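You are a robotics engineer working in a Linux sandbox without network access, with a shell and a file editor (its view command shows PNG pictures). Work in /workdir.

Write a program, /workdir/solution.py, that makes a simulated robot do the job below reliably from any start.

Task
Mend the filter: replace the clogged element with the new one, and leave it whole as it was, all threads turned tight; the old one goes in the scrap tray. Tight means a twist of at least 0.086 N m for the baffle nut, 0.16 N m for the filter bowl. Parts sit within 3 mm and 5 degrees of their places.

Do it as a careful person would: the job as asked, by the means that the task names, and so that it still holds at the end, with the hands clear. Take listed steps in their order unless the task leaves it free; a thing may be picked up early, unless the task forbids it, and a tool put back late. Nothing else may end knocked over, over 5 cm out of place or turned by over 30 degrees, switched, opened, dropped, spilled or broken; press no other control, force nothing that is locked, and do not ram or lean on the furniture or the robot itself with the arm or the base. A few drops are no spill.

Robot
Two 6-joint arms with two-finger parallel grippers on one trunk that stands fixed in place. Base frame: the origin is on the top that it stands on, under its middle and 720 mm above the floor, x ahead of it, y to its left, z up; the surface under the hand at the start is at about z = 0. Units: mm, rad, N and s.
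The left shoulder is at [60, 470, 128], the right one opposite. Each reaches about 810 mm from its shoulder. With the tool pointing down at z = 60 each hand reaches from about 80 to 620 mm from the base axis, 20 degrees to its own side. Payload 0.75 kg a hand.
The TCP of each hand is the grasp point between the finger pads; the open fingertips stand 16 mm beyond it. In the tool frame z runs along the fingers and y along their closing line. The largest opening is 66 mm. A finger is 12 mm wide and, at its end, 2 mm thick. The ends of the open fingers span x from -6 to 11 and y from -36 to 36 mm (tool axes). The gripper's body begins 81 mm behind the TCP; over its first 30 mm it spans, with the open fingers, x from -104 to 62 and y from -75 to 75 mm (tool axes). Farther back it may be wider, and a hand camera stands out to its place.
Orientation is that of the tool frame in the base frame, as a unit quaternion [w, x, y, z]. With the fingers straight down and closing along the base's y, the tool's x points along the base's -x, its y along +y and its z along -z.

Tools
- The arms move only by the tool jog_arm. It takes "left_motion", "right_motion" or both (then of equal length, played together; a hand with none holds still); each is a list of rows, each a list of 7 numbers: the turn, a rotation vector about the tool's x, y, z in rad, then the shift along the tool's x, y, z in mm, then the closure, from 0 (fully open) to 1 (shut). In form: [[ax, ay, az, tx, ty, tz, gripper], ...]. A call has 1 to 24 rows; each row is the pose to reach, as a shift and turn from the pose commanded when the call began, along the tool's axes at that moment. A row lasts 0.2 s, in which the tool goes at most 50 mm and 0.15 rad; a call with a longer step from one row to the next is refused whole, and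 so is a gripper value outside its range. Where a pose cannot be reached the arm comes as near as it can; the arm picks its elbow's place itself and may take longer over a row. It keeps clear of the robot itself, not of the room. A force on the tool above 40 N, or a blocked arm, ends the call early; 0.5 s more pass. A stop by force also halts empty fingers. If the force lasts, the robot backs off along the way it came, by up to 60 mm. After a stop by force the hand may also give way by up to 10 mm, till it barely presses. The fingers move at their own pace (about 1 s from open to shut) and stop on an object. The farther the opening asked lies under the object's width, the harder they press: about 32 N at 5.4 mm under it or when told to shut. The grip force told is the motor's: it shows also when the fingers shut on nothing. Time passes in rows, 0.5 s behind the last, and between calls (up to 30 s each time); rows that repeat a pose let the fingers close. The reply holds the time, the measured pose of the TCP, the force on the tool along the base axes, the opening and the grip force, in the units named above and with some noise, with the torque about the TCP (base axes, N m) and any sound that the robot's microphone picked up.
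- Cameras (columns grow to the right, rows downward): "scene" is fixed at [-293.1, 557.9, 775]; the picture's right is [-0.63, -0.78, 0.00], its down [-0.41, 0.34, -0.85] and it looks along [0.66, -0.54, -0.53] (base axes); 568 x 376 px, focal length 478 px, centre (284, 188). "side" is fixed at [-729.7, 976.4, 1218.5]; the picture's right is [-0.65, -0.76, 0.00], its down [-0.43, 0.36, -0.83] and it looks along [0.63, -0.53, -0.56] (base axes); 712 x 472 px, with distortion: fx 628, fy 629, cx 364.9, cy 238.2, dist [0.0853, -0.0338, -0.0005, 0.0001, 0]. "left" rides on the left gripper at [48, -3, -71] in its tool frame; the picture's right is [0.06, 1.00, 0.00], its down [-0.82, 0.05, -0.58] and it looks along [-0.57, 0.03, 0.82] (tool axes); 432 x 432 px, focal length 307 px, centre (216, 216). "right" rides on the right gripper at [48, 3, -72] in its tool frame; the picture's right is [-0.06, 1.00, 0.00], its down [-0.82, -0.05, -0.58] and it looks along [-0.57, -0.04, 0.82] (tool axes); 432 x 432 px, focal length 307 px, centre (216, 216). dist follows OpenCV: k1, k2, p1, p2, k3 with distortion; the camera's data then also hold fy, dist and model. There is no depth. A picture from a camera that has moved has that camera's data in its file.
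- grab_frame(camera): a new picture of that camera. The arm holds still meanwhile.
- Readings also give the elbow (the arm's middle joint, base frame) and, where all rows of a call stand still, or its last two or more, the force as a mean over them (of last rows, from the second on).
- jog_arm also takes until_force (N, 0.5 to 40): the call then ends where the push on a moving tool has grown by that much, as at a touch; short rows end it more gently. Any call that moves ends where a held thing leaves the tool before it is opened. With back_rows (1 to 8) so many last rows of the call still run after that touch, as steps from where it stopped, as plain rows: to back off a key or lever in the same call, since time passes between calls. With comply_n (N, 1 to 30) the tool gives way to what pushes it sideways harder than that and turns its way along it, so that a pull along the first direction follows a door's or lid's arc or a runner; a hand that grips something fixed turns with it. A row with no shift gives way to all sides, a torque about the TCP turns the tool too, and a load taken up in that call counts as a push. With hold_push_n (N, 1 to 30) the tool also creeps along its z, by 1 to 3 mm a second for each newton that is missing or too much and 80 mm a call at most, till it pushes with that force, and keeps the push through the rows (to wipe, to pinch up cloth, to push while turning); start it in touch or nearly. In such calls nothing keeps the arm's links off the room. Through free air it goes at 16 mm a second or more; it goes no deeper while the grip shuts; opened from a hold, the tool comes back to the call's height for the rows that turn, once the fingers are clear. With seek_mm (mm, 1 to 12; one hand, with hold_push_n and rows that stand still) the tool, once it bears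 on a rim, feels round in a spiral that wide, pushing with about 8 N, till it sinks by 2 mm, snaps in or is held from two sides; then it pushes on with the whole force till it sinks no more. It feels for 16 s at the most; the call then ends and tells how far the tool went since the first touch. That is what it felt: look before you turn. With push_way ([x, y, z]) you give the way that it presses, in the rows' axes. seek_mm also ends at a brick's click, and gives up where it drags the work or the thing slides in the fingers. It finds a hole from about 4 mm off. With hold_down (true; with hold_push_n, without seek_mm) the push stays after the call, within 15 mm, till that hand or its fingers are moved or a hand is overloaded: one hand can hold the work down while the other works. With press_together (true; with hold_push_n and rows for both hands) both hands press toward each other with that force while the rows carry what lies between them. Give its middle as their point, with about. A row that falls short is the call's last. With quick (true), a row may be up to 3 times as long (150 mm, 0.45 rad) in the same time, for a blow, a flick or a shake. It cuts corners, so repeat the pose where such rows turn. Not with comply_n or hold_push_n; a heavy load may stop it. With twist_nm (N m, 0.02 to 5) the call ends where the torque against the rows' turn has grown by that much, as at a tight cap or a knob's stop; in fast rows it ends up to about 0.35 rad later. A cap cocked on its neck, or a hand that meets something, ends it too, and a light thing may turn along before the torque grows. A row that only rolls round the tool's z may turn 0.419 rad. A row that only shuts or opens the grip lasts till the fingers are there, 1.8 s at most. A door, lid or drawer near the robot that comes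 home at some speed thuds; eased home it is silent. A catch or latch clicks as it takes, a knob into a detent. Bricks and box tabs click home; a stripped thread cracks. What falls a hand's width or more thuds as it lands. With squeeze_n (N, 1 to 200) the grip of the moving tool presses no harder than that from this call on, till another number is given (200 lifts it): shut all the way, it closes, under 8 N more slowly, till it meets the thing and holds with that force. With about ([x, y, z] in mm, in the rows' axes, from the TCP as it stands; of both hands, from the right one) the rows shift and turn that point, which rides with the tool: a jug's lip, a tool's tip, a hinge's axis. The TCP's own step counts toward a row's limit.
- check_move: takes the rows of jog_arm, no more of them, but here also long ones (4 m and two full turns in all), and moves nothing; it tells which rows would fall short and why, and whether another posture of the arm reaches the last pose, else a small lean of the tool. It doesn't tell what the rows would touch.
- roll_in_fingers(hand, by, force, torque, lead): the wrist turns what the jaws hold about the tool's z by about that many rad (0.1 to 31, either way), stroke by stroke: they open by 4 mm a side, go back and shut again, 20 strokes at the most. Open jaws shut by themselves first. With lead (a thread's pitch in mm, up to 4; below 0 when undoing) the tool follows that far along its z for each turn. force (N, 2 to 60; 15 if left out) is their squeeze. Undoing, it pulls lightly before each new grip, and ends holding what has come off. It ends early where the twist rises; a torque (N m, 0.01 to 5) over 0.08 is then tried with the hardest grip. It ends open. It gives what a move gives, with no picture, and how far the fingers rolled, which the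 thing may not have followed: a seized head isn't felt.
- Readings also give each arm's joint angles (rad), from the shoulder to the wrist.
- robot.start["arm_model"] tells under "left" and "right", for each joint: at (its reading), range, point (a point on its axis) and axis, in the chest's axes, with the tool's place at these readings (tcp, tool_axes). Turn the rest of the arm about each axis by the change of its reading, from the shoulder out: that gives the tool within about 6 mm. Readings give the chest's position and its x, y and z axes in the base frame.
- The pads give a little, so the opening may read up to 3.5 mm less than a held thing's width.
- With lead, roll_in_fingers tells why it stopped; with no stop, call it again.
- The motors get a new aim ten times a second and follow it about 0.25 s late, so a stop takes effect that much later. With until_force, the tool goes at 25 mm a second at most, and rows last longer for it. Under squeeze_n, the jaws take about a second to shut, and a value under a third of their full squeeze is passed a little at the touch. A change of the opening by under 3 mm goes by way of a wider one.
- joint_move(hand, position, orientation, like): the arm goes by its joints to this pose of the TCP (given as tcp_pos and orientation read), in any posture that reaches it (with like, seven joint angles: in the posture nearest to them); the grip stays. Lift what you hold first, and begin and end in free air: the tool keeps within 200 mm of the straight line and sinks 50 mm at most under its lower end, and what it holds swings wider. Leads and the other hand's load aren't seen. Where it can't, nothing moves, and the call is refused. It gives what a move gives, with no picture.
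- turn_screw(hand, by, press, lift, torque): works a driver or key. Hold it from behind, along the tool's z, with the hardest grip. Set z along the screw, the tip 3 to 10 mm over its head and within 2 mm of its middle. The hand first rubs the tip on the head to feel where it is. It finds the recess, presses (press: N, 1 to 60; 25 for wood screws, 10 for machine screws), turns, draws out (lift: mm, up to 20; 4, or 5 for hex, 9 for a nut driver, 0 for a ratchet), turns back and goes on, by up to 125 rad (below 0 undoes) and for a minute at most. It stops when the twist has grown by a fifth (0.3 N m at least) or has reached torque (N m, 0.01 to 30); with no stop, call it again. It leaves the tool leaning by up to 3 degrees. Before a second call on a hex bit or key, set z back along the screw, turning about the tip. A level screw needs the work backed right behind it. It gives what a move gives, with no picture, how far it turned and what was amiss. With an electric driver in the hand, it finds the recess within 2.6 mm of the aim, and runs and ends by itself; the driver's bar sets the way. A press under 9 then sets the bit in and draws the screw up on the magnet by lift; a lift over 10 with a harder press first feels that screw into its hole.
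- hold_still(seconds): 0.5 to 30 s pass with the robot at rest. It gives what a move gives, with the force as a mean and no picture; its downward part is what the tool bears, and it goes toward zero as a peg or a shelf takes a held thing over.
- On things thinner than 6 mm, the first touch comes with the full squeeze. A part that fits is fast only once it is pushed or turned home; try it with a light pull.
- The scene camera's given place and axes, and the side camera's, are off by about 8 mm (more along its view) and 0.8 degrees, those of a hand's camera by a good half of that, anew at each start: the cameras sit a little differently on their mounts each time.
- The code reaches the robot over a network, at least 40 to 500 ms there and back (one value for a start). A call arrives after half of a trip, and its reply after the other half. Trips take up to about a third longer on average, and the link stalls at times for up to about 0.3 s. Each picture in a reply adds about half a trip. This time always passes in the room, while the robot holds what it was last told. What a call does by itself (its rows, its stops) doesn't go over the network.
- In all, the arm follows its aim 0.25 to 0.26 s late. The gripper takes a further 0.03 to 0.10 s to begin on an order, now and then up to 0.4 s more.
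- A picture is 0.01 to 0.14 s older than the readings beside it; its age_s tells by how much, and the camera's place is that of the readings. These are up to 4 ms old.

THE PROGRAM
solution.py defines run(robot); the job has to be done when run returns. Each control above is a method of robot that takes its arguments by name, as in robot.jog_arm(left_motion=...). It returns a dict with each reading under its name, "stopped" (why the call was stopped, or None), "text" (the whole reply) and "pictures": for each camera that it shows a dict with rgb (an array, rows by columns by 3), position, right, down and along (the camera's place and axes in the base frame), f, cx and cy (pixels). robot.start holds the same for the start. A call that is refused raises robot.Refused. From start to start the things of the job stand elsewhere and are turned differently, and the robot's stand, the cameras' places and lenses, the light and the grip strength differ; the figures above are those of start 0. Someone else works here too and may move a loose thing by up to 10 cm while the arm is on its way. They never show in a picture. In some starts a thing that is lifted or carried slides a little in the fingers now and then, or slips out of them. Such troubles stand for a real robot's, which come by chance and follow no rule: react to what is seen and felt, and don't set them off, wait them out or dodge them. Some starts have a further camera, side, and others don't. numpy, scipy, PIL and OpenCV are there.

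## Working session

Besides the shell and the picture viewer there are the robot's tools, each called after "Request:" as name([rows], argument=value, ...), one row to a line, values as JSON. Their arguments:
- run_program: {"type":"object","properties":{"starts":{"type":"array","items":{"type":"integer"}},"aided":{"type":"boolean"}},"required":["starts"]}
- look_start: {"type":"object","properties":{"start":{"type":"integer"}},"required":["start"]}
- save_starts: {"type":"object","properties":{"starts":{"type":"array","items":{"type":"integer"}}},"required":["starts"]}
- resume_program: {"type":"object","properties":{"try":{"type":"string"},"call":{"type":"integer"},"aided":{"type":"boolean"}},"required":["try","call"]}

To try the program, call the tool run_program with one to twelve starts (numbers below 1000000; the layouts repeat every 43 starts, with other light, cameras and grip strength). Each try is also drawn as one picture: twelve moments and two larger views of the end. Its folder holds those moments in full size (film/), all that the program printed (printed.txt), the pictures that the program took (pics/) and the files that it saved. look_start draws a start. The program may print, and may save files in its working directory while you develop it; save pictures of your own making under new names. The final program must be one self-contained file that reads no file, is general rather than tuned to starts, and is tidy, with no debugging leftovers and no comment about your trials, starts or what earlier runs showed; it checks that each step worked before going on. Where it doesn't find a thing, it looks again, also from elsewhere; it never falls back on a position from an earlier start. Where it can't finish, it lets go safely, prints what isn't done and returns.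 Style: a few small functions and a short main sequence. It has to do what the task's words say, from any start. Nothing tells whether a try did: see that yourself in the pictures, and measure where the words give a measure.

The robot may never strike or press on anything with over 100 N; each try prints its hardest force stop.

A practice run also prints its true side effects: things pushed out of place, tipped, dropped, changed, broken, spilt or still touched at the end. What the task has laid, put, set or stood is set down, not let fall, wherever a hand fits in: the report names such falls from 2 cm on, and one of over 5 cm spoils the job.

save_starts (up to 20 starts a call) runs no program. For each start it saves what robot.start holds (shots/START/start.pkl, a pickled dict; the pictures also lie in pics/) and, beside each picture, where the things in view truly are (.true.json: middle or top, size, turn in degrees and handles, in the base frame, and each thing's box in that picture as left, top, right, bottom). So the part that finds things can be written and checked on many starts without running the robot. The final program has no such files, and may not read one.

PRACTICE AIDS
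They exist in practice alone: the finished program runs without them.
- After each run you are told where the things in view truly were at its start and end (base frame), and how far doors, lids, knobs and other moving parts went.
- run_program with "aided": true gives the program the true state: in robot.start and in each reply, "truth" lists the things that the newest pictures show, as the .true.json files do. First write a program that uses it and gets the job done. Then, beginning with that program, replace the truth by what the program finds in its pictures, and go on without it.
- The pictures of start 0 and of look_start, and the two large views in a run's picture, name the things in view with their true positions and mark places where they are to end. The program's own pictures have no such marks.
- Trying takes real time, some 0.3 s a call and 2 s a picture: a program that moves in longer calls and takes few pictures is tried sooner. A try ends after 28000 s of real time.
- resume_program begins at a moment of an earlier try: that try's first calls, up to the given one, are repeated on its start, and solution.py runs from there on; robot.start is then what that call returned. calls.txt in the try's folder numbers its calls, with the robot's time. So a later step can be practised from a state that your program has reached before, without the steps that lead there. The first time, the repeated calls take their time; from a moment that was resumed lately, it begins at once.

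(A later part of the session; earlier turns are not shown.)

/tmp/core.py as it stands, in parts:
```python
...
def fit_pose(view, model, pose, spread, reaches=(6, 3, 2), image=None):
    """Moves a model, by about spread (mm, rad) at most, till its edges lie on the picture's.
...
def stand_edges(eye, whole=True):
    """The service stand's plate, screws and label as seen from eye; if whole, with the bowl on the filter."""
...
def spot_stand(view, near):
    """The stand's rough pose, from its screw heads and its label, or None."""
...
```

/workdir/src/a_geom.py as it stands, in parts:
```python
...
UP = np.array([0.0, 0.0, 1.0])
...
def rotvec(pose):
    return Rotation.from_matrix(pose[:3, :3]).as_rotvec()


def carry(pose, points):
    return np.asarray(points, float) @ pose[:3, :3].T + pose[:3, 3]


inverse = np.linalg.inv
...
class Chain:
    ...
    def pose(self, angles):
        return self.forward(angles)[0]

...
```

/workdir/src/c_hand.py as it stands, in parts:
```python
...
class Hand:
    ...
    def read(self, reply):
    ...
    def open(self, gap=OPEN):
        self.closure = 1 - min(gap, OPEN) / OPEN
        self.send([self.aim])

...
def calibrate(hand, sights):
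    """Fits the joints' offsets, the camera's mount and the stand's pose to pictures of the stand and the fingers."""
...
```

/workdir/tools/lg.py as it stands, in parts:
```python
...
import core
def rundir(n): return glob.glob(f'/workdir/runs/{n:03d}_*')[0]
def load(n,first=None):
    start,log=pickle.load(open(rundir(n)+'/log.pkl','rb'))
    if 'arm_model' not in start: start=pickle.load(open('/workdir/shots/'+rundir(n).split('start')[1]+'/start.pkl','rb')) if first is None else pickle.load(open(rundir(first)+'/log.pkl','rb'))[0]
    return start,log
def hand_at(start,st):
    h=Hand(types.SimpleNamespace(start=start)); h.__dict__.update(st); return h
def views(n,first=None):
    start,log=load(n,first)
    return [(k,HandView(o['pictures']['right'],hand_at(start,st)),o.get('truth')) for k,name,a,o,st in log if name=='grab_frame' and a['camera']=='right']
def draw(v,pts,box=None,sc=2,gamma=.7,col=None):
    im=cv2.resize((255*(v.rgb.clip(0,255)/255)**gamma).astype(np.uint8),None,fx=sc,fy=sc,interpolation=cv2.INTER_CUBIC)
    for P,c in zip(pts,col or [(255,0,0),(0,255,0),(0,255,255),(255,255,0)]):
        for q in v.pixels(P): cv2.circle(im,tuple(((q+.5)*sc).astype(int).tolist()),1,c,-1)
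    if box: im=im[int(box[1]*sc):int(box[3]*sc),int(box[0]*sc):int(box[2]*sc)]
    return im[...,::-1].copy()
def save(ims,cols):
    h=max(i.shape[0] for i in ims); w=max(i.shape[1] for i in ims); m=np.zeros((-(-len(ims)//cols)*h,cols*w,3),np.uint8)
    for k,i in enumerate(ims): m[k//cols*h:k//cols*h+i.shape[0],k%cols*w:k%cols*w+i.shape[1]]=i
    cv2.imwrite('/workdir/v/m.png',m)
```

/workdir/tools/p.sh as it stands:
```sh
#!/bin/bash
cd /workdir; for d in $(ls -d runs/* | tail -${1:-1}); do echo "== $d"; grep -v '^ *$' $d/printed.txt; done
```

Request:
run_program(starts=[1,5,23], aided=true)

```text
start 1: the program ran to its end; ended at 359 s after 218 calls; force stops 0; side effects: af element is still touched; picture: runs/015_start1/film.png
truly, at the start (base frame, mm): element middle [317.0, 52.0, 20.0], turned -35.0 degrees; baffle nut middle [283.0, -70.0, 102.0], turned -90.0 degrees; filter bowl middle [283.0, -70.0, 89.0], turned -90.0 degrees; clogged element middle [283.0, -70.0, 74.0], turned -90.0 degrees; scrap tray top [364.0, -209.0, 4.0], turned -82.0 degrees; finished rotor middle [318.0, 490.0, 95.0], turned -90.0 degrees; steel hub middle [458.0, 571.0, 28.0], turned -90.0 degrees; scrap tray middle [364.0, -209.0, 10.0], turned -82.0 degrees; moulded carrier middle [428.0, 320.0, 24.0], turned -90.0 degrees; leaflet middle [632.0, 530.0, 133.0], turned -90.0 degrees; leaflet middle [571.0, -166.0, 133.0], turned -85.0 degrees; aluminium sleeve middle [283.0, 320.0, 21.0], turned -90.0 degrees; yellow tray middle [308.0, 680.0, 10.0], turned -90.0 degrees
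truly, at the end (base frame, mm): element middle [318.0, 53.0, 38.0], turned -35.0 degrees; baffle nut middle [159.0, -65.0, 8.0], turned -121.0 degrees; filter bowl middle [226.0, -205.0, 47.0], turned -1.0 degrees; clogged element middle [368.0, -207.0, 24.0], turned -110.0 degrees; scrap tray top [364.0, -209.0, 4.0], turned -81.0 degrees; finished rotor middle [318.0, 490.0, 95.0], turned -90.0 degrees; scrap tray middle [364.0, -209.0, 10.0], turned -81.0 degrees; aluminium sleeve middle [283.0, 320.0, 21.0], turned -90.0 degrees; steel hub middle [458.0, 571.0, 28.0], turned -90.0 degrees; moulded carrier middle [428.0, 320.0, 24.0], turned -90.0 degrees; leaflet middle [632.0, 530.0, 133.0], turned -90.0 degrees; leaflet middle [571.0, -166.0, 133.0], turned -85.0 degrees; yellow tray middle [308.0, 680.0, 10.0], turned -90.0 degrees

start 5: the program ran to its end; ended at 330 s after 217 calls; force stops 0; side effects: af element is still touched; picture: runs/015_start5/film.png
truly, at the start (base frame, mm): element middle [320.0, -147.0, 20.0], turned -79.0 degrees; baffle nut middle [233.0, -20.0, 102.0], turned -90.0 degrees; filter bowl middle [233.0, -20.0, 89.0], turned -90.0 degrees; clogged element middle [233.0, -20.0, 74.0], turned -90.0 degrees; scrap tray top [158.0, -169.0, 4.0], turned -169.0 degrees; finished rotor middle [268.0, 540.0, 95.0], turned -90.0 degrees; aluminium sleeve middle [233.0, 370.0, 21.0], turned -90.0 degrees; moulded carrier middle [378.0, 370.0, 24.0], turned -90.0 degrees; steel hub middle [408.0, 621.0, 28.0], turned -90.0 degrees; leaflet middle [582.0, 580.0, 133.0], turned -90.0 degrees; yellow tray middle [258.0, 730.0, 10.0], turned -90.0 degrees
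truly, at the end (base frame, mm): element middle [233.0, -18.0, 134.0], turned -26.0 degrees; baffle nut middle [363.0, -43.0, 8.0], turned -147.0 degrees; filter bowl middle [285.0, -277.0, 47.0], turned -24.0 degrees; clogged element middle [164.0, -167.0, 24.0], turned -88.0 degrees; scrap tray top [158.0, -169.0, 4.0], turned -169.0 degrees; scrap tray middle [158.0, -169.0, 10.0], turned -169.0 degrees; finished rotor middle [268.0, 540.0, 95.0], turned -90.0 degrees; leaflet middle [526.0, -142.0, 133.0], turned -93.0 degrees; aluminium sleeve middle [233.0, 370.0, 21.0], turned -90.0 degrees; moulded carrier middle [378.0, 370.0, 24.0], turned -90.0 degrees; steel hub middle [408.0, 621.0, 28.0], turned -90.0 degrees; leaflet middle [582.0, 580.0, 133.0], turned -90.0 degrees; yellow tray middle [258.0, 730.0, 10.0], turned -90.0 degrees

start 23: the program ran to its end; ended at 94 s after 74 calls; force stops 0; side effects: none; picture: runs/015_start23/film.png
truly, at the start (base frame, mm): element middle [101.0, -17.0, 20.0], turned -130.0 degrees; baffle nut middle [233.0, -20.0, 102.0], turned -90.0 degrees; filter bowl middle [233.0, -20.0, 89.0], turned -90.0 degrees; clogged element middle [233.0, -20.0, 74.0], turned -90.0 degrees; scrap tray top [278.0, -290.0, 4.0], turned -90.0 degrees; finished rotor middle [268.0, 540.0, 95.0], turned -90.0 degrees; aluminium sleeve middle [233.0, 370.0, 21.0], turned -90.0 degrees; moulded carrier middle [378.0, 370.0, 24.0], turned -90.0 degrees; steel hub middle [408.0, 621.0, 28.0], turned -90.0 degrees; scrap tray middle [278.0, -290.0, 10.0], turned -90.0 degrees; leaflet middle [582.0, 580.0, 133.0], turned -90.0 degrees; yellow tray middle [258.0, 730.0, 10.0], turned -90.0 degrees
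truly, at the end (base frame, mm): element middle [101.0, -17.0, 20.0], turned -130.0 degrees; baffle nut middle [233.0, -20.0, 102.0], turned -90.0 degrees; filter bowl middle [233.0, -20.0, 89.0], turned -90.0 degrees; clogged element middle [233.0, -20.0, 74.0], turned -90.0 degrees; scrap tray top [278.0, -290.0, 4.0], turned -90.0 degrees; finished rotor middle [268.0, 540.0, 95.0], turned -90.0 degrees; aluminium sleeve middle [233.0, 370.0, 21.0], turned -90.0 degrees; moulded carrier middle [378.0, 370.0, 24.0], turned -90.0 degrees; leaflet middle [478.0, 29.0, 133.0], turned -86.0 degrees; steel hub middle [408.0, 621.0, 28.0], turned -90.0 degrees; scrap tray middle [278.0, -290.0, 10.0], turned -90.0 degrees; leaflet middle [582.0, 580.0, 133.0], turned -90.0 degrees; yellow tray middle [258.0, 730.0, 10.0], turned -90.0 degrees
```

```bash
cd /workdir; tools/p.sh 3 | cut -c1-200 | grep -v '^ *\[\]$' | grep -v '\] grip'
```

```text
== runs/015_start1
sights 6
calib 0.9 [ 0.4  -0.95  2.15 -8.03 -1.28  1.28] [ 42.37   5.18 -73.61] [297.7  -89.27  -0.64] -1.93 [13.1  12.03  4.96 13.09 23.24  2.02] 0.57
      TRUE filter bowl [283.0, -70.0, 89.0] yaw -90.0 tilt 0 [42.0, 135.0]
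found scrap tray [ 370.92 -229.5     0.  ]
      TRUE scrap tray [364.0, -209.0, 10.0] yaw -82.0 tilt 0 [0.0, 20.0]
      fit new element 0.64 [333.55  26.38  -0.67] [0.02 0.04]
      fit new element 0.83 [334.1   31.98   1.99] [0.02 0.11]
found new element [334.1   31.98   1.99]
      TRUE element [317.0, 52.0, 20.0] yaw -35.0 tilt 0 [0.0, 40.0]
[[ -1. -19.  -6.   4.  -8.  -8.]
 [  0.  10.   8.   9.   2.   4.]]
[79] pull [-1.2  0.3  5. ] tilt [-0.1 -0.2] roll -2.842 gap 52.4 F [ 0.3  0.8 -7.9] T [ 0.26 -0.18 -0.02] lead [ -2. -34.  -6.   7.   3.  -2.]  130.6
      fit filter bowl 0.75 [295.98 -88.64 127.85] [0.71 0.17]
      TRUE filter bowl [282.0, -70.0, 173.0] yaw 165.0 tilt 1 [126.0, 220.0]
[82] held filter bowl [-0.54 -0.13 67.3 ] [0.73 0.23] 52.4
spot [ 230. -225.    0.] [ 25.  98. 222. 182.  37.  36. 172.]
      fit filter bowl 0.82 [ 226.9  -226.04   18.31] [0.55 1.24]
      TRUE filter bowl [222.0, -206.0, 66.0] yaw -1.0 tilt 3 [17.0, 115.0]
[87] held filter bowl [ 0.95 -0.45 72.49] [-0.87  0.48] 52.4
[94]    lowered -3.6 [ 4.  5.  3.  2. 12. 15.] [ 0.5  0.8 -1.1] tilt [0.4 1.3] roll -0.015 gap 52.4 F [-1.6  1.3 15.2] T [-0.39 -0.02  0.15] lead [-11.  16.   8.   8.  -6.  -9.]  154.5
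      TRUE filter bowl [226.0, -205.0, 47.0] yaw -1.0 tilt 0 [0.0, 93.0]
[149] pull [-0.4 -0.2  6.8] tilt [-0.1 -0.2] roll -2.841 gap 26.2 F [-0.7  1.3 -5.5] T [ 0.22 -0.25 -0.05] lead [ -3. -29.  -3.   7.   3.  -9.]  268.8
      fit baffle nut 0.75 [296.72 -89.99 128.22] [3.47 2.19]
      TRUE baffle nut [284.0, -70.0, 137.0] yaw 25.0 tilt 1 [128.0, 145.0]
[152] held baffle nut [-0.98 -0.08 21.72] [3.77 0.64] 26.2
spot [170. -80.   0.] [ 15. 205. 115.  48.  13. 145.  94.  52.]
      fit baffle nut 0.88 [169.99 -80.38  23.74] [-0.49  0.37]
      TRUE baffle nut [156.0, -66.0, 31.0] yaw -122.0 tilt 4 [21.0, 40.0]
[157] held baffle nut [-0.83 -0.21 21.42] [3.76 1.12] 26.2
[163]    lowered -0.7 [4. 2. 5. 8. 9.] [ 1.5 -0.1  1.6] tilt [-2. -3.] roll -0.026 gap 26.2 F [1.  0.8 9. ] T [-0.15 -0.2   0.06] lead [  4.  13.   5.  14.  -4. -12.]  289.4
      TRUE baffle nut [159.0, -65.0, 8.0] yaw -121.0 tilt 0 [0.0, 16.0]
found scrap tray [ 371.5  -229.36    0.  ]
      fit clogged element 0.92 [297.47 -88.55 127.04] [1.04 1.52]
      TRUE clogged element [284.0, -69.0, 148.0] yaw -89.0 tilt 0 [128.0, 168.0]
[181] held clogged element [ 0.27 -0.16 34.27] [-1.81 -0.15] 30.9
      fit clogged element 1.0 [ 371.33 -229.26   30.71] [-1.04 -0.77]
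      TRUE clogged element [367.0, -208.0, 53.0] yaw -110.0 tilt 2 [32.0, 73.0]
[185] held clogged element [ 0.48 -0.11 33.21] [-0.59  0.11] 30.9
[194]    lowered -5.0 [ 1.  3.  5.  3.  4.  8. 12. 12.] [ 0.3  0.9 -1.5] tilt [0.4 0.7] roll -0.008 gap 30.9 F [-1.7 -0.5 11.9] T [-0.23  0.11  0.1 ] lead [  2.  15.  15.  -3. -14.   6.]  330.6
      TRUE clogged element [368.0, -207.0, 24.0] yaw -110.0 tilt 0 [4.0, 44.0]
      fit new element 0.84 [334.13  31.69   2.21] [0.04 0.11]
found new element [334.13  31.69   2.21]
      fit new element 0.85 [334.01  33.15   3.07] [0.06 0.12]
[213] picked [ 0.3  1.9 34.3] tilt [ 7.9 14.6] roll -0.0 gap 30.8 F [-2.9 -3.7  2.3] T [-0.13  0.14  0.01] lead [-0.  8. -9.  4.  3. -0.]  354.2
      fit new element 0.19 [339.98  43.78  15.44] [ -7.03 -11.96]
      TRUE element [317.0, 53.0, 37.0] yaw -35.0 tilt 0 [16.0, 57.0]
TROUBLE the new element is not in the hand
      TRUE element [317.0, 53.0, 37.0] yaw -35.0 tilt 0 [17.0, 58.0]
      TRUE baffle nut [159.0, -65.0, 8.0] yaw -121.0 tilt 0 [0.0, 16.0]
      TRUE filter bowl [226.0, -205.0, 47.0] yaw -1.0 tilt 0 [0.0, 93.0]
      TRUE clogged element [368.0, -207.0, 24.0] yaw -110.0 tilt 0 [4.0, 44.0]
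[[ -1. -29.  -8.   4.  -9.  -5.]
 [  1.   7.   8.   9.   3.   1.]]
[(1.5, 0), (0.9, 4), (0.9, 2), (0.9, 2), (1.5, 1), (1.5, 0), (0.9, 1), (0.9, 6), (0.9, 1), (0.9, 1), (0.9, 1), (0.9, 1), (0.9, 1), (1.5, 1), (1.5, 0), (0.9, 1), (1.5, 1), (1.5, 0), (0.8, 1)]
== runs/015_start23
sights 6
calib 0.88 [-0.27 -0.82  0.57  3.77 -1.77 -0.32] [ 44.24   3.09 -67.76] [230.41 -14.65  -0.8 ] 0.69 [16.54 10.12  1.23 16.51 23.29  1.89] 0.67
      TRUE filter bowl [233.0, -20.0, 89.0] yaw -90.0 tilt 0 [42.0, 135.0]
found scrap tray [ 283.89 -279.4     0.  ]
      TRUE scrap tray [278.0, -290.0, 10.0] yaw -90.0 tilt 0 [0.0, 20.0]
      fit new element 0.34 [ 409.11 -117.66    0.89] [0.08 0.01]
      fit new element 0.2 [358.05 178.18   0.12] [ 0.01 -0.02]
      fit new element 0.58 [ 98.99 -14.65   1.56] [-0.12  0.07]
      fit new element 0.22 [375.7  -18.71   0.23] [-0.01  0.01]
      fit new element 0.32 [464.2   54.29   0.76] [ 0.04 -0.02]
      fit new element 0.34 [449.32 -54.92   1.01] [ 0.   -0.07]
      fit new element 0.29 [450.13 -64.92  -0.89] [-0.    0.03]
      fit new element 0.2 [393.65 -23.42  -0.68] [ 0.01 -0.03]
      fit new element 0.11 [427.46 115.38   1.01] [-0.  0.]
      fit new element 0.3 [456.06  57.61  -2.07] [-0.02 -0.03]
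      fit new element 0.26 [446.57 -14.11   1.26] [ 0.1  -0.05]
      fit new element 0.21 [360.59 180.32   0.08] [-0.   -0.01]
      fit new element 0.31 [ 409.37 -116.71    1.53] [0.06 0.06]
      fit new element 0.52 [ 98.58 -14.18   0.95] [-0.16  0.06]
      fit new element 0.42 [462.04  54.58   1.17] [ 0.04 -0.01]
      fit new element 0.16 [370.92 -18.26   0.28] [-0.02 -0.01]
      fit new element 0.41 [449.68 -54.55   0.29] [ 0.01 -0.09]
      fit new element 0.32 [446.78 -67.58   1.77] [-0.03 -0.02]
      fit new element 0.18 [393.35 -23.68  -0.22] [-0.   -0.01]
      fit new element 0.15 [428.83 120.26   1.49] [ 0.02 -0.01]
      fit new element 0.28 [455.67  55.71  -1.  ] [ 0.01 -0.05]
      fit new element 0.28 [441.71 -15.9   -0.18] [ 0.04 -0.1 ]
TROUBLE the new element was not found
      TRUE element [101.0, -17.0, 20.0] yaw -130.0 tilt 0 [0.0, 40.0]
      TRUE baffle nut [233.0, -20.0, 102.0] yaw -90.0 tilt 0 [94.0, 110.0]
      TRUE filter bowl [233.0, -20.0, 89.0] yaw -90.0 tilt 0 [42.0, 135.0]
      TRUE clogged element [233.0, -20.0, 74.0] yaw -90.0 tilt 0 [54.0, 94.0]
[[ -8. -25. -11.   5.  -7.  -7.]
 [ -2.   2.   3.  13.   1.   2.]]
== runs/015_start5
sights 7
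calib 1.0 [ 0.35  0.51  0.06 -7.46  1.57 -4.44] [ 53.16   2.42 -78.51] [243.76 -29.27   0.05] -0.61 [13.13  9.94  3.8  14.89 25.02  1.88] 0.47
      TRUE filter bowl [233.0, -20.0, 89.0] yaw -90.0 tilt 0 [42.0, 135.0]
found scrap tray [ 165.85 -173.32    0.  ]
      TRUE scrap tray [158.0, -169.0, 10.0] yaw -169.0 tilt 0 [0.0, 20.0]
      fit new element 0.76 [ 326.39 -159.03    1.45] [0.05 0.07]
      fit new element 0.71 [ 326.28 -161.84    0.4 ] [-0.04  0.09]
found new element [ 326.28 -161.84    0.4 ]
      TRUE element [320.0, -147.0, 20.0] yaw -79.0 tilt 0 [0.0, 40.0]
[[ -7. -29. -12.   8.  -4.  -7.]
 [  0.   3.   1.  10.  -0.   2.]]
[74] pull [-0.5 -0.5  4.6] tilt [ 0.2 -0.1] roll -2.842 gap 53.2 F [-1.3 -1.3 -8.6] T [ 0.32 -0.09 -0.04] lead [ -5. -42. -12.  11.   2.  -4.]  113.2
      fit filter bowl 0.71 [243.75 -31.32 127.97] [1.05 1.09]
      TRUE filter bowl [234.0, -19.0, 174.0] yaw 168.0 tilt 1 [127.0, 221.0]
[77] held filter bowl [-2.19 -0.34 67.09] [1.39 0.29] 53.2
spot [ 285. -290.    0.] [ 26.  88. 232. 267. 149.  62.  30.]
      fit filter bowl 0.71 [ 284.09 -291.84   26.03] [-0.11 -0.04]
      TRUE filter bowl [284.0, -279.0, 73.0] yaw -24.0 tilt 2 [25.0, 121.0]
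[82] held filter bowl [-1.51 -0.34 66.47] [1.27 0.25] 53.2
[90]    lowered -3.7 [-0.  4.  5.  6.  2. 12. 13.] [ 0.2 -0.1  0.1] tilt [-1.1 -0.7] roll -0.001 gap 53.2 F [-1.2 -1.1 12.9] T [-0.23  0.2  -0.03] lead [  3.  14.   9.  10. -16. -10.]  137.0
      TRUE filter bowl [285.0, -277.0, 47.0] yaw -24.0 tilt 0 [0.0, 93.0]
[139] pull [ 0.9 -0.6  3.9] tilt [-0.3 -0.3] roll -2.851 gap 26.6 F [-1.3 -1.4 -6.6] T [ 0.29 -0.12 -0.04] lead [ -3. -38. -13.  11.   4.  -5.]  236.8
      fit baffle nut 0.87 [242.34 -32.34 121.61] [2.73 3.67]
      TRUE baffle nut [233.0, -20.0, 131.0] yaw 30.0 tilt 2 [123.0, 140.0]
[142] held baffle nut [-3.68 -0.15 24.93] [4.25 0.31] 26.6
spot [370. -60.   0.] [ 15. 314.   6. 235.  15. 128.   6. 140.]
      fit baffle nut 0.94 [370.52 -59.09  28.79] [0.64 0.9 ]
      TRUE baffle nut [362.0, -44.0, 38.0] yaw -148.0 tilt 4 [28.0, 48.0]
[148] held baffle nut [-1.89 -0.22 22.83] [3.05 0.24] 26.6
[157]    lowered -6.2 [ 3.  2.  0.  3.  4. 12.  4.  7.] [ 1.3  1.2 -1.6] tilt [-1.4 -1.8] roll 0.001 gap 26.6 F [-3.  -4.2  6.8] T [-0.34  0.21  0.08] lead [ 2.  2. -2. 11. -6. -1.]  260.8
      TRUE baffle nut [363.0, -43.0, 8.0] yaw -147.0 tilt 0 [0.0, 16.0]
found scrap tray [ 165.81 -173.28    0.  ]
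      fit clogged element 0.9 [244.13 -29.05 125.9 ] [0.16 0.92]
      TRUE clogged element [233.0, -19.0, 147.0] yaw -90.0 tilt 0 [127.0, 167.0]
[175] held clogged element [-0.04 -0.22 35.34] [-0.47  0.27] 30.1
      fit clogged element 0.94 [ 163.33 -177.17   28.82] [-0.47  1.62]
      TRUE clogged element [159.0, -170.0, 49.0] yaw -87.0 tilt 1 [29.0, 69.0]
[179] held clogged element [ 0.74 -0.06 34.17] [-1.94  1.25] 30.1
[186]    lowered -2.5 [ 4.  6.  5.  5.  9. 13.] [ 0.8  0.4 -0.2] tilt [-0.6  2.3] roll -0.037 gap 30.1 F [ 1.3 -0.7 12.6] T [-0.5   0.05  0.06] lead [ -1.   7.   5.  15.  -9. -13.]  295.9
      TRUE clogged element [164.0, -167.0, 24.0] yaw -88.0 tilt 0 [4.0, 44.0]
      fit new element 0.71 [ 325.87 -161.77    0.49] [-0.01  0.06]
found new element [ 325.87 -161.77    0.49]
      fit new element 0.86 [ 325.08 -160.93    0.04] [-0.02  0.02]
[207] picked [-1.2 -1.6 34.2] tilt [-0.2 -0.2] roll 0.595 gap 30.4 F [ 8.1  8.9 -0.9] T [-0.11  0.24  0.06] lead [  1. -29.  -0.  11.   4.   0.]  318.8
      fit new element 0.64 [ 324.23 -163.84   17.63] [0.96 0.59]
      TRUE element [320.0, -150.0, 38.0] yaw -79.0 tilt 0 [18.0, 58.0]
[210] held new element [-1.52  0.2  34.77] [-0.41 -0.19] 30.4
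      fit new element 0.46 [244.67 -26.37 103.24] [2.75 6.14]
      TRUE element [233.0, -18.0, 134.0] yaw -26.0 tilt 0 [114.0, 154.0]
TROUBLE the new element is not in the hand
      TRUE element [233.0, -18.0, 134.0] yaw -26.0 tilt 0 [114.0, 155.0]
      TRUE baffle nut [363.0, -43.0, 8.0] yaw -147.0 tilt 0 [0.0, 16.0]
      TRUE filter bowl [285.0, -277.0, 47.0] yaw -24.0 tilt 0 [0.0, 93.0]
      TRUE clogged element [164.0, -167.0, 24.0] yaw -88.0 tilt 0 [4.0, 44.0]
[[ -7. -35. -11.  10.  -7. -10.]
 [  1.   0.   5.  12.   2.  -3.]]
[(1.5, 0), (0.9, 5), (0.9, 2), (0.9, 0), (1.5, 1), (1.5, 0), (0.9, 2), (0.9, 0), (0.9, 0), (0.9, 0), (0.9, 0), (0.9, 2), (0.9, 2), (1.5, 1), (1.5, 0), (0.9, 1), (1.5, 1), (1.5, 0), (0.8, 5)]
```

```bash
cd /workdir && grep calib runs/008*/printed.txt; python3 - <<'E'
s=open('tools/lg.py').read()
s=s.replace("def rundir(n): return glob.glob(f'/workdir/runs/{n:03d}_*')[0]","def rundir(n): return glob.glob(f'/workdir/runs/{n:03d}_*')[0] if isinstance(n,int) else f'/workdir/runs/{n[0]:03d}_start{n[1]}'")
open('tools/lg.py','w').write(s)
E
cat > /tmp/a.py <<'E'
import sys; sys.path.insert(0,'/workdir/tools')
from lg import *
ims=[]
for n,S in (((15,1),(290,-80,0)),((15,5),(240,-25,0)),((15,23),(233,-20,0))):
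    start,log=load(n); V=views(n)[:7]; sights=[]
    hand=hand_at(start,log[0][4])
    for k,v,t in V:
        r=spot_stand(v,np.array(S,float))
        if r is None: print(k,None); continue
        p,_,sh=fit_pose(v, stand_edges, r, [10] * 3 + [0.1] * 3, (8, 6, 4, 2, 2)); print(k,round(sh,2),p[:3,3],np.degrees(rotvec(p)))
        if sh>.6: sights.append((v,p))
        if n[1]==5: ims.append(draw(v,[carry(p,stand_edges((inverse(p)@v.pose)[:3,3])[:,:3])],box=(80,0,350,250),sc=1.5))
    st=calibrate(hand,sights)
    for v,p in sights:
        e=inverse(st)@hand.chain.pose(v.angles+hand.offsets)@hand.mount@inverse(v.pose)@p; print('   ',carry(e,90*UP)-90*UP,np.degrees(rotvec(e)))
save(ims,4)
E
python3 /tmp/a.py
```

```text
calib 0.94 [-0.08 -0.38  0.37  1.5   0.87  6.22] [ 49.09   7.45 -79.23] [275.61 -67.46  -0.64] 0.28 [0.71 0.68 0.7  1.61 1.64 0.82] 0.62
3 1.0 [241.54 -66.36  -3.64] [ 2.99  7.45 -0.45]
6 0.7 [246.82 -65.4  -12.71] [-0.01  3.34 -1.44]
9 0.92 [247.49 -71.25  -8.45] [ 2.52  7.71 -1.82]
12 0.95 [251.82 -71.33  -3.82] [ 3.01  7.31 -1.71]
15 0.84 [257.88 -66.57   0.77] [ 3.8   7.48 -1.53]
18 0.46 [261.6  -63.66   2.17] [-0.78 -5.31 -2.52]
21 0.96 [249.6  -68.51  -3.6 ] [ 3.17  7.49 -1.53]
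calib 0.9 [ 0.4  -0.97  2.18 -8.04 -1.29  1.28] [ 42.37   5.18 -73.61] [297.68 -89.36  -0.65] -1.92 [12.99 11.96  5.05 12.85 23.13  2.04] 0.57
    [ 0.08 -0.39 -0.07] [-0.05  0.01 -0.06]
    [-5.18  4.61 -3.74] [-2.3  -4.22 -0.28]
    [0.31 0.09 0.68] [ 0.1   0.14 -0.02]
    [-0.36 -0.55  0.58] [-0.02 -0.16  0.03]
    [ 0.1  -0.01  0.09] [0.23 0.15 0.18]
    [ 0.    0.08 -0.91] [0.04 0.04 0.05]
3 0.98 [200.65   0.08  -9.46] [ 4.24  7.18 -3.67]
6 0.71 [208.66  -9.25 -14.48] [ 1.35  1.97 -4.05]
9 0.92 [207.53  -7.58 -11.74] [ 4.24  7.   -4.93]
12 0.94 [204.5   -1.69  -7.32] [ 4.32  6.82 -5.02]
15 0.94 [202.17   1.41  -2.21] [ 4.77  6.28 -4.78]
18 0.91 [198.88  -1.01  -2.5 ] [ 4.41  4.13 -4.09]
21 1.0 [202.69   0.35  -5.82] [ 4.2   7.   -4.97]
calib 1.0 [ 0.36  0.84 -0.35 -7.45  1.88 -3.7 ] [ 53.3    2.09 -78.48] [243.77 -29.34  -0.41] -1.27 [13.79  9.5   3.93 15.33 25.42  1.59] 0.39
    [ 0.72 -0.26 -0.3 ] [-0.01  0.24 -0.01]
    [-5.28  3.92 -3.22] [-2.94 -4.86 -0.03]
    [0.28 0.06 0.1 ] [ 0.06  0.04 -0.01]
    [ 0.11 -0.17  0.36] [ 0.07  0.02 -0.07]
    [-0.23 -0.53  0.39] [ 0.3  -0.02  0.17]
    [-3.03  0.04 -0.27] [-0.04 -1.81  0.23]
    [0.06 0.69 0.14] [-0.04  0.15 -0.05]
3 1.0 [249.41 -37.38  -0.71] [-3.84 -2.74  0.59]
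6 1.0 [243.57 -30.57  -0.44] [-3.22 -2.23  0.67]
9 0.93 [243.58 -33.52  -1.07] [-3.71 -2.24  1.07]
12 0.98 [246.2  -37.78  -3.18] [-4.16 -2.8   0.96]
15 0.66 [249.25 -38.04  -5.91] [-1.01  1.3   1.21]
18 0.18 [261.93 -25.49 -56.34] [   1.74   -1.8  -120.41]
21 0.99 [247.93 -38.99  -5.11] [-4.04 -2.98  0.98]
calib 0.88 [-0.27 -0.77  0.39  3.75 -1.65 -0.37] [ 44.21   3.17 -67.77] [230.65 -14.47  -0.36] 0.74 [16.62 10.19  1.14 16.62 22.94  1.77] 0.66
    [ 0.23 -0.01 -0.73] [-0.22  0.05  0.01]
    [-0.27 -0.04  0.1 ] [ 0.01 -0.08 -0.01]
    [ 0.06 -0.02  0.15] [0.01 0.15 0.02]
    [-0.12  0.1   0.21] [-0.1  -0.11 -0.06]
    [ 6.63 -3.96 -0.35] [3.01 4.16 0.3 ]
    [-0.16  0.51  0.1 ] [ 0.04 -0.28 -0.03]
```

View /workdir/v/m.png

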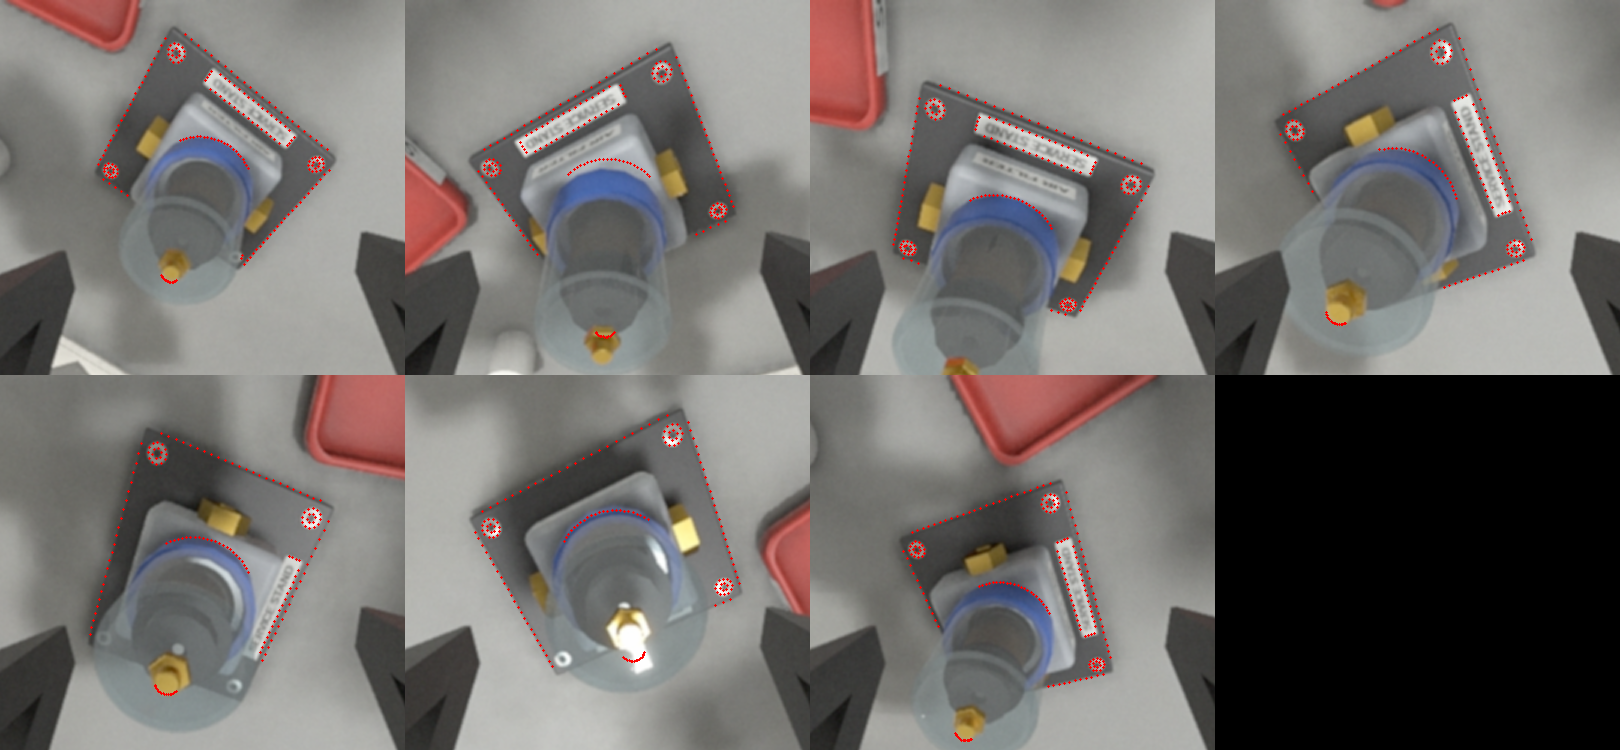

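```bash
cd /workdir && cat > /tmp/a.py <<'E'
import sys; sys.path.insert(0,'/workdir/tools')
from lg import *
ims=[]
V=views((15,1)); ims+=[draw(v,[],sc=.9,gamma=1) for k,v,t in V[-4:-1]]
V=views((15,5)); ims+=[draw(v,[],sc=.9,gamma=1) for k,v,t in V[-5:-1]]
V=views((15,23)); ims+=[draw(v,[],sc=.9,gamma=1) for k,v,t in V[6:15]]
save(ims,4)
E
python3 /tmp/a.py
```

```text
(no output)
```

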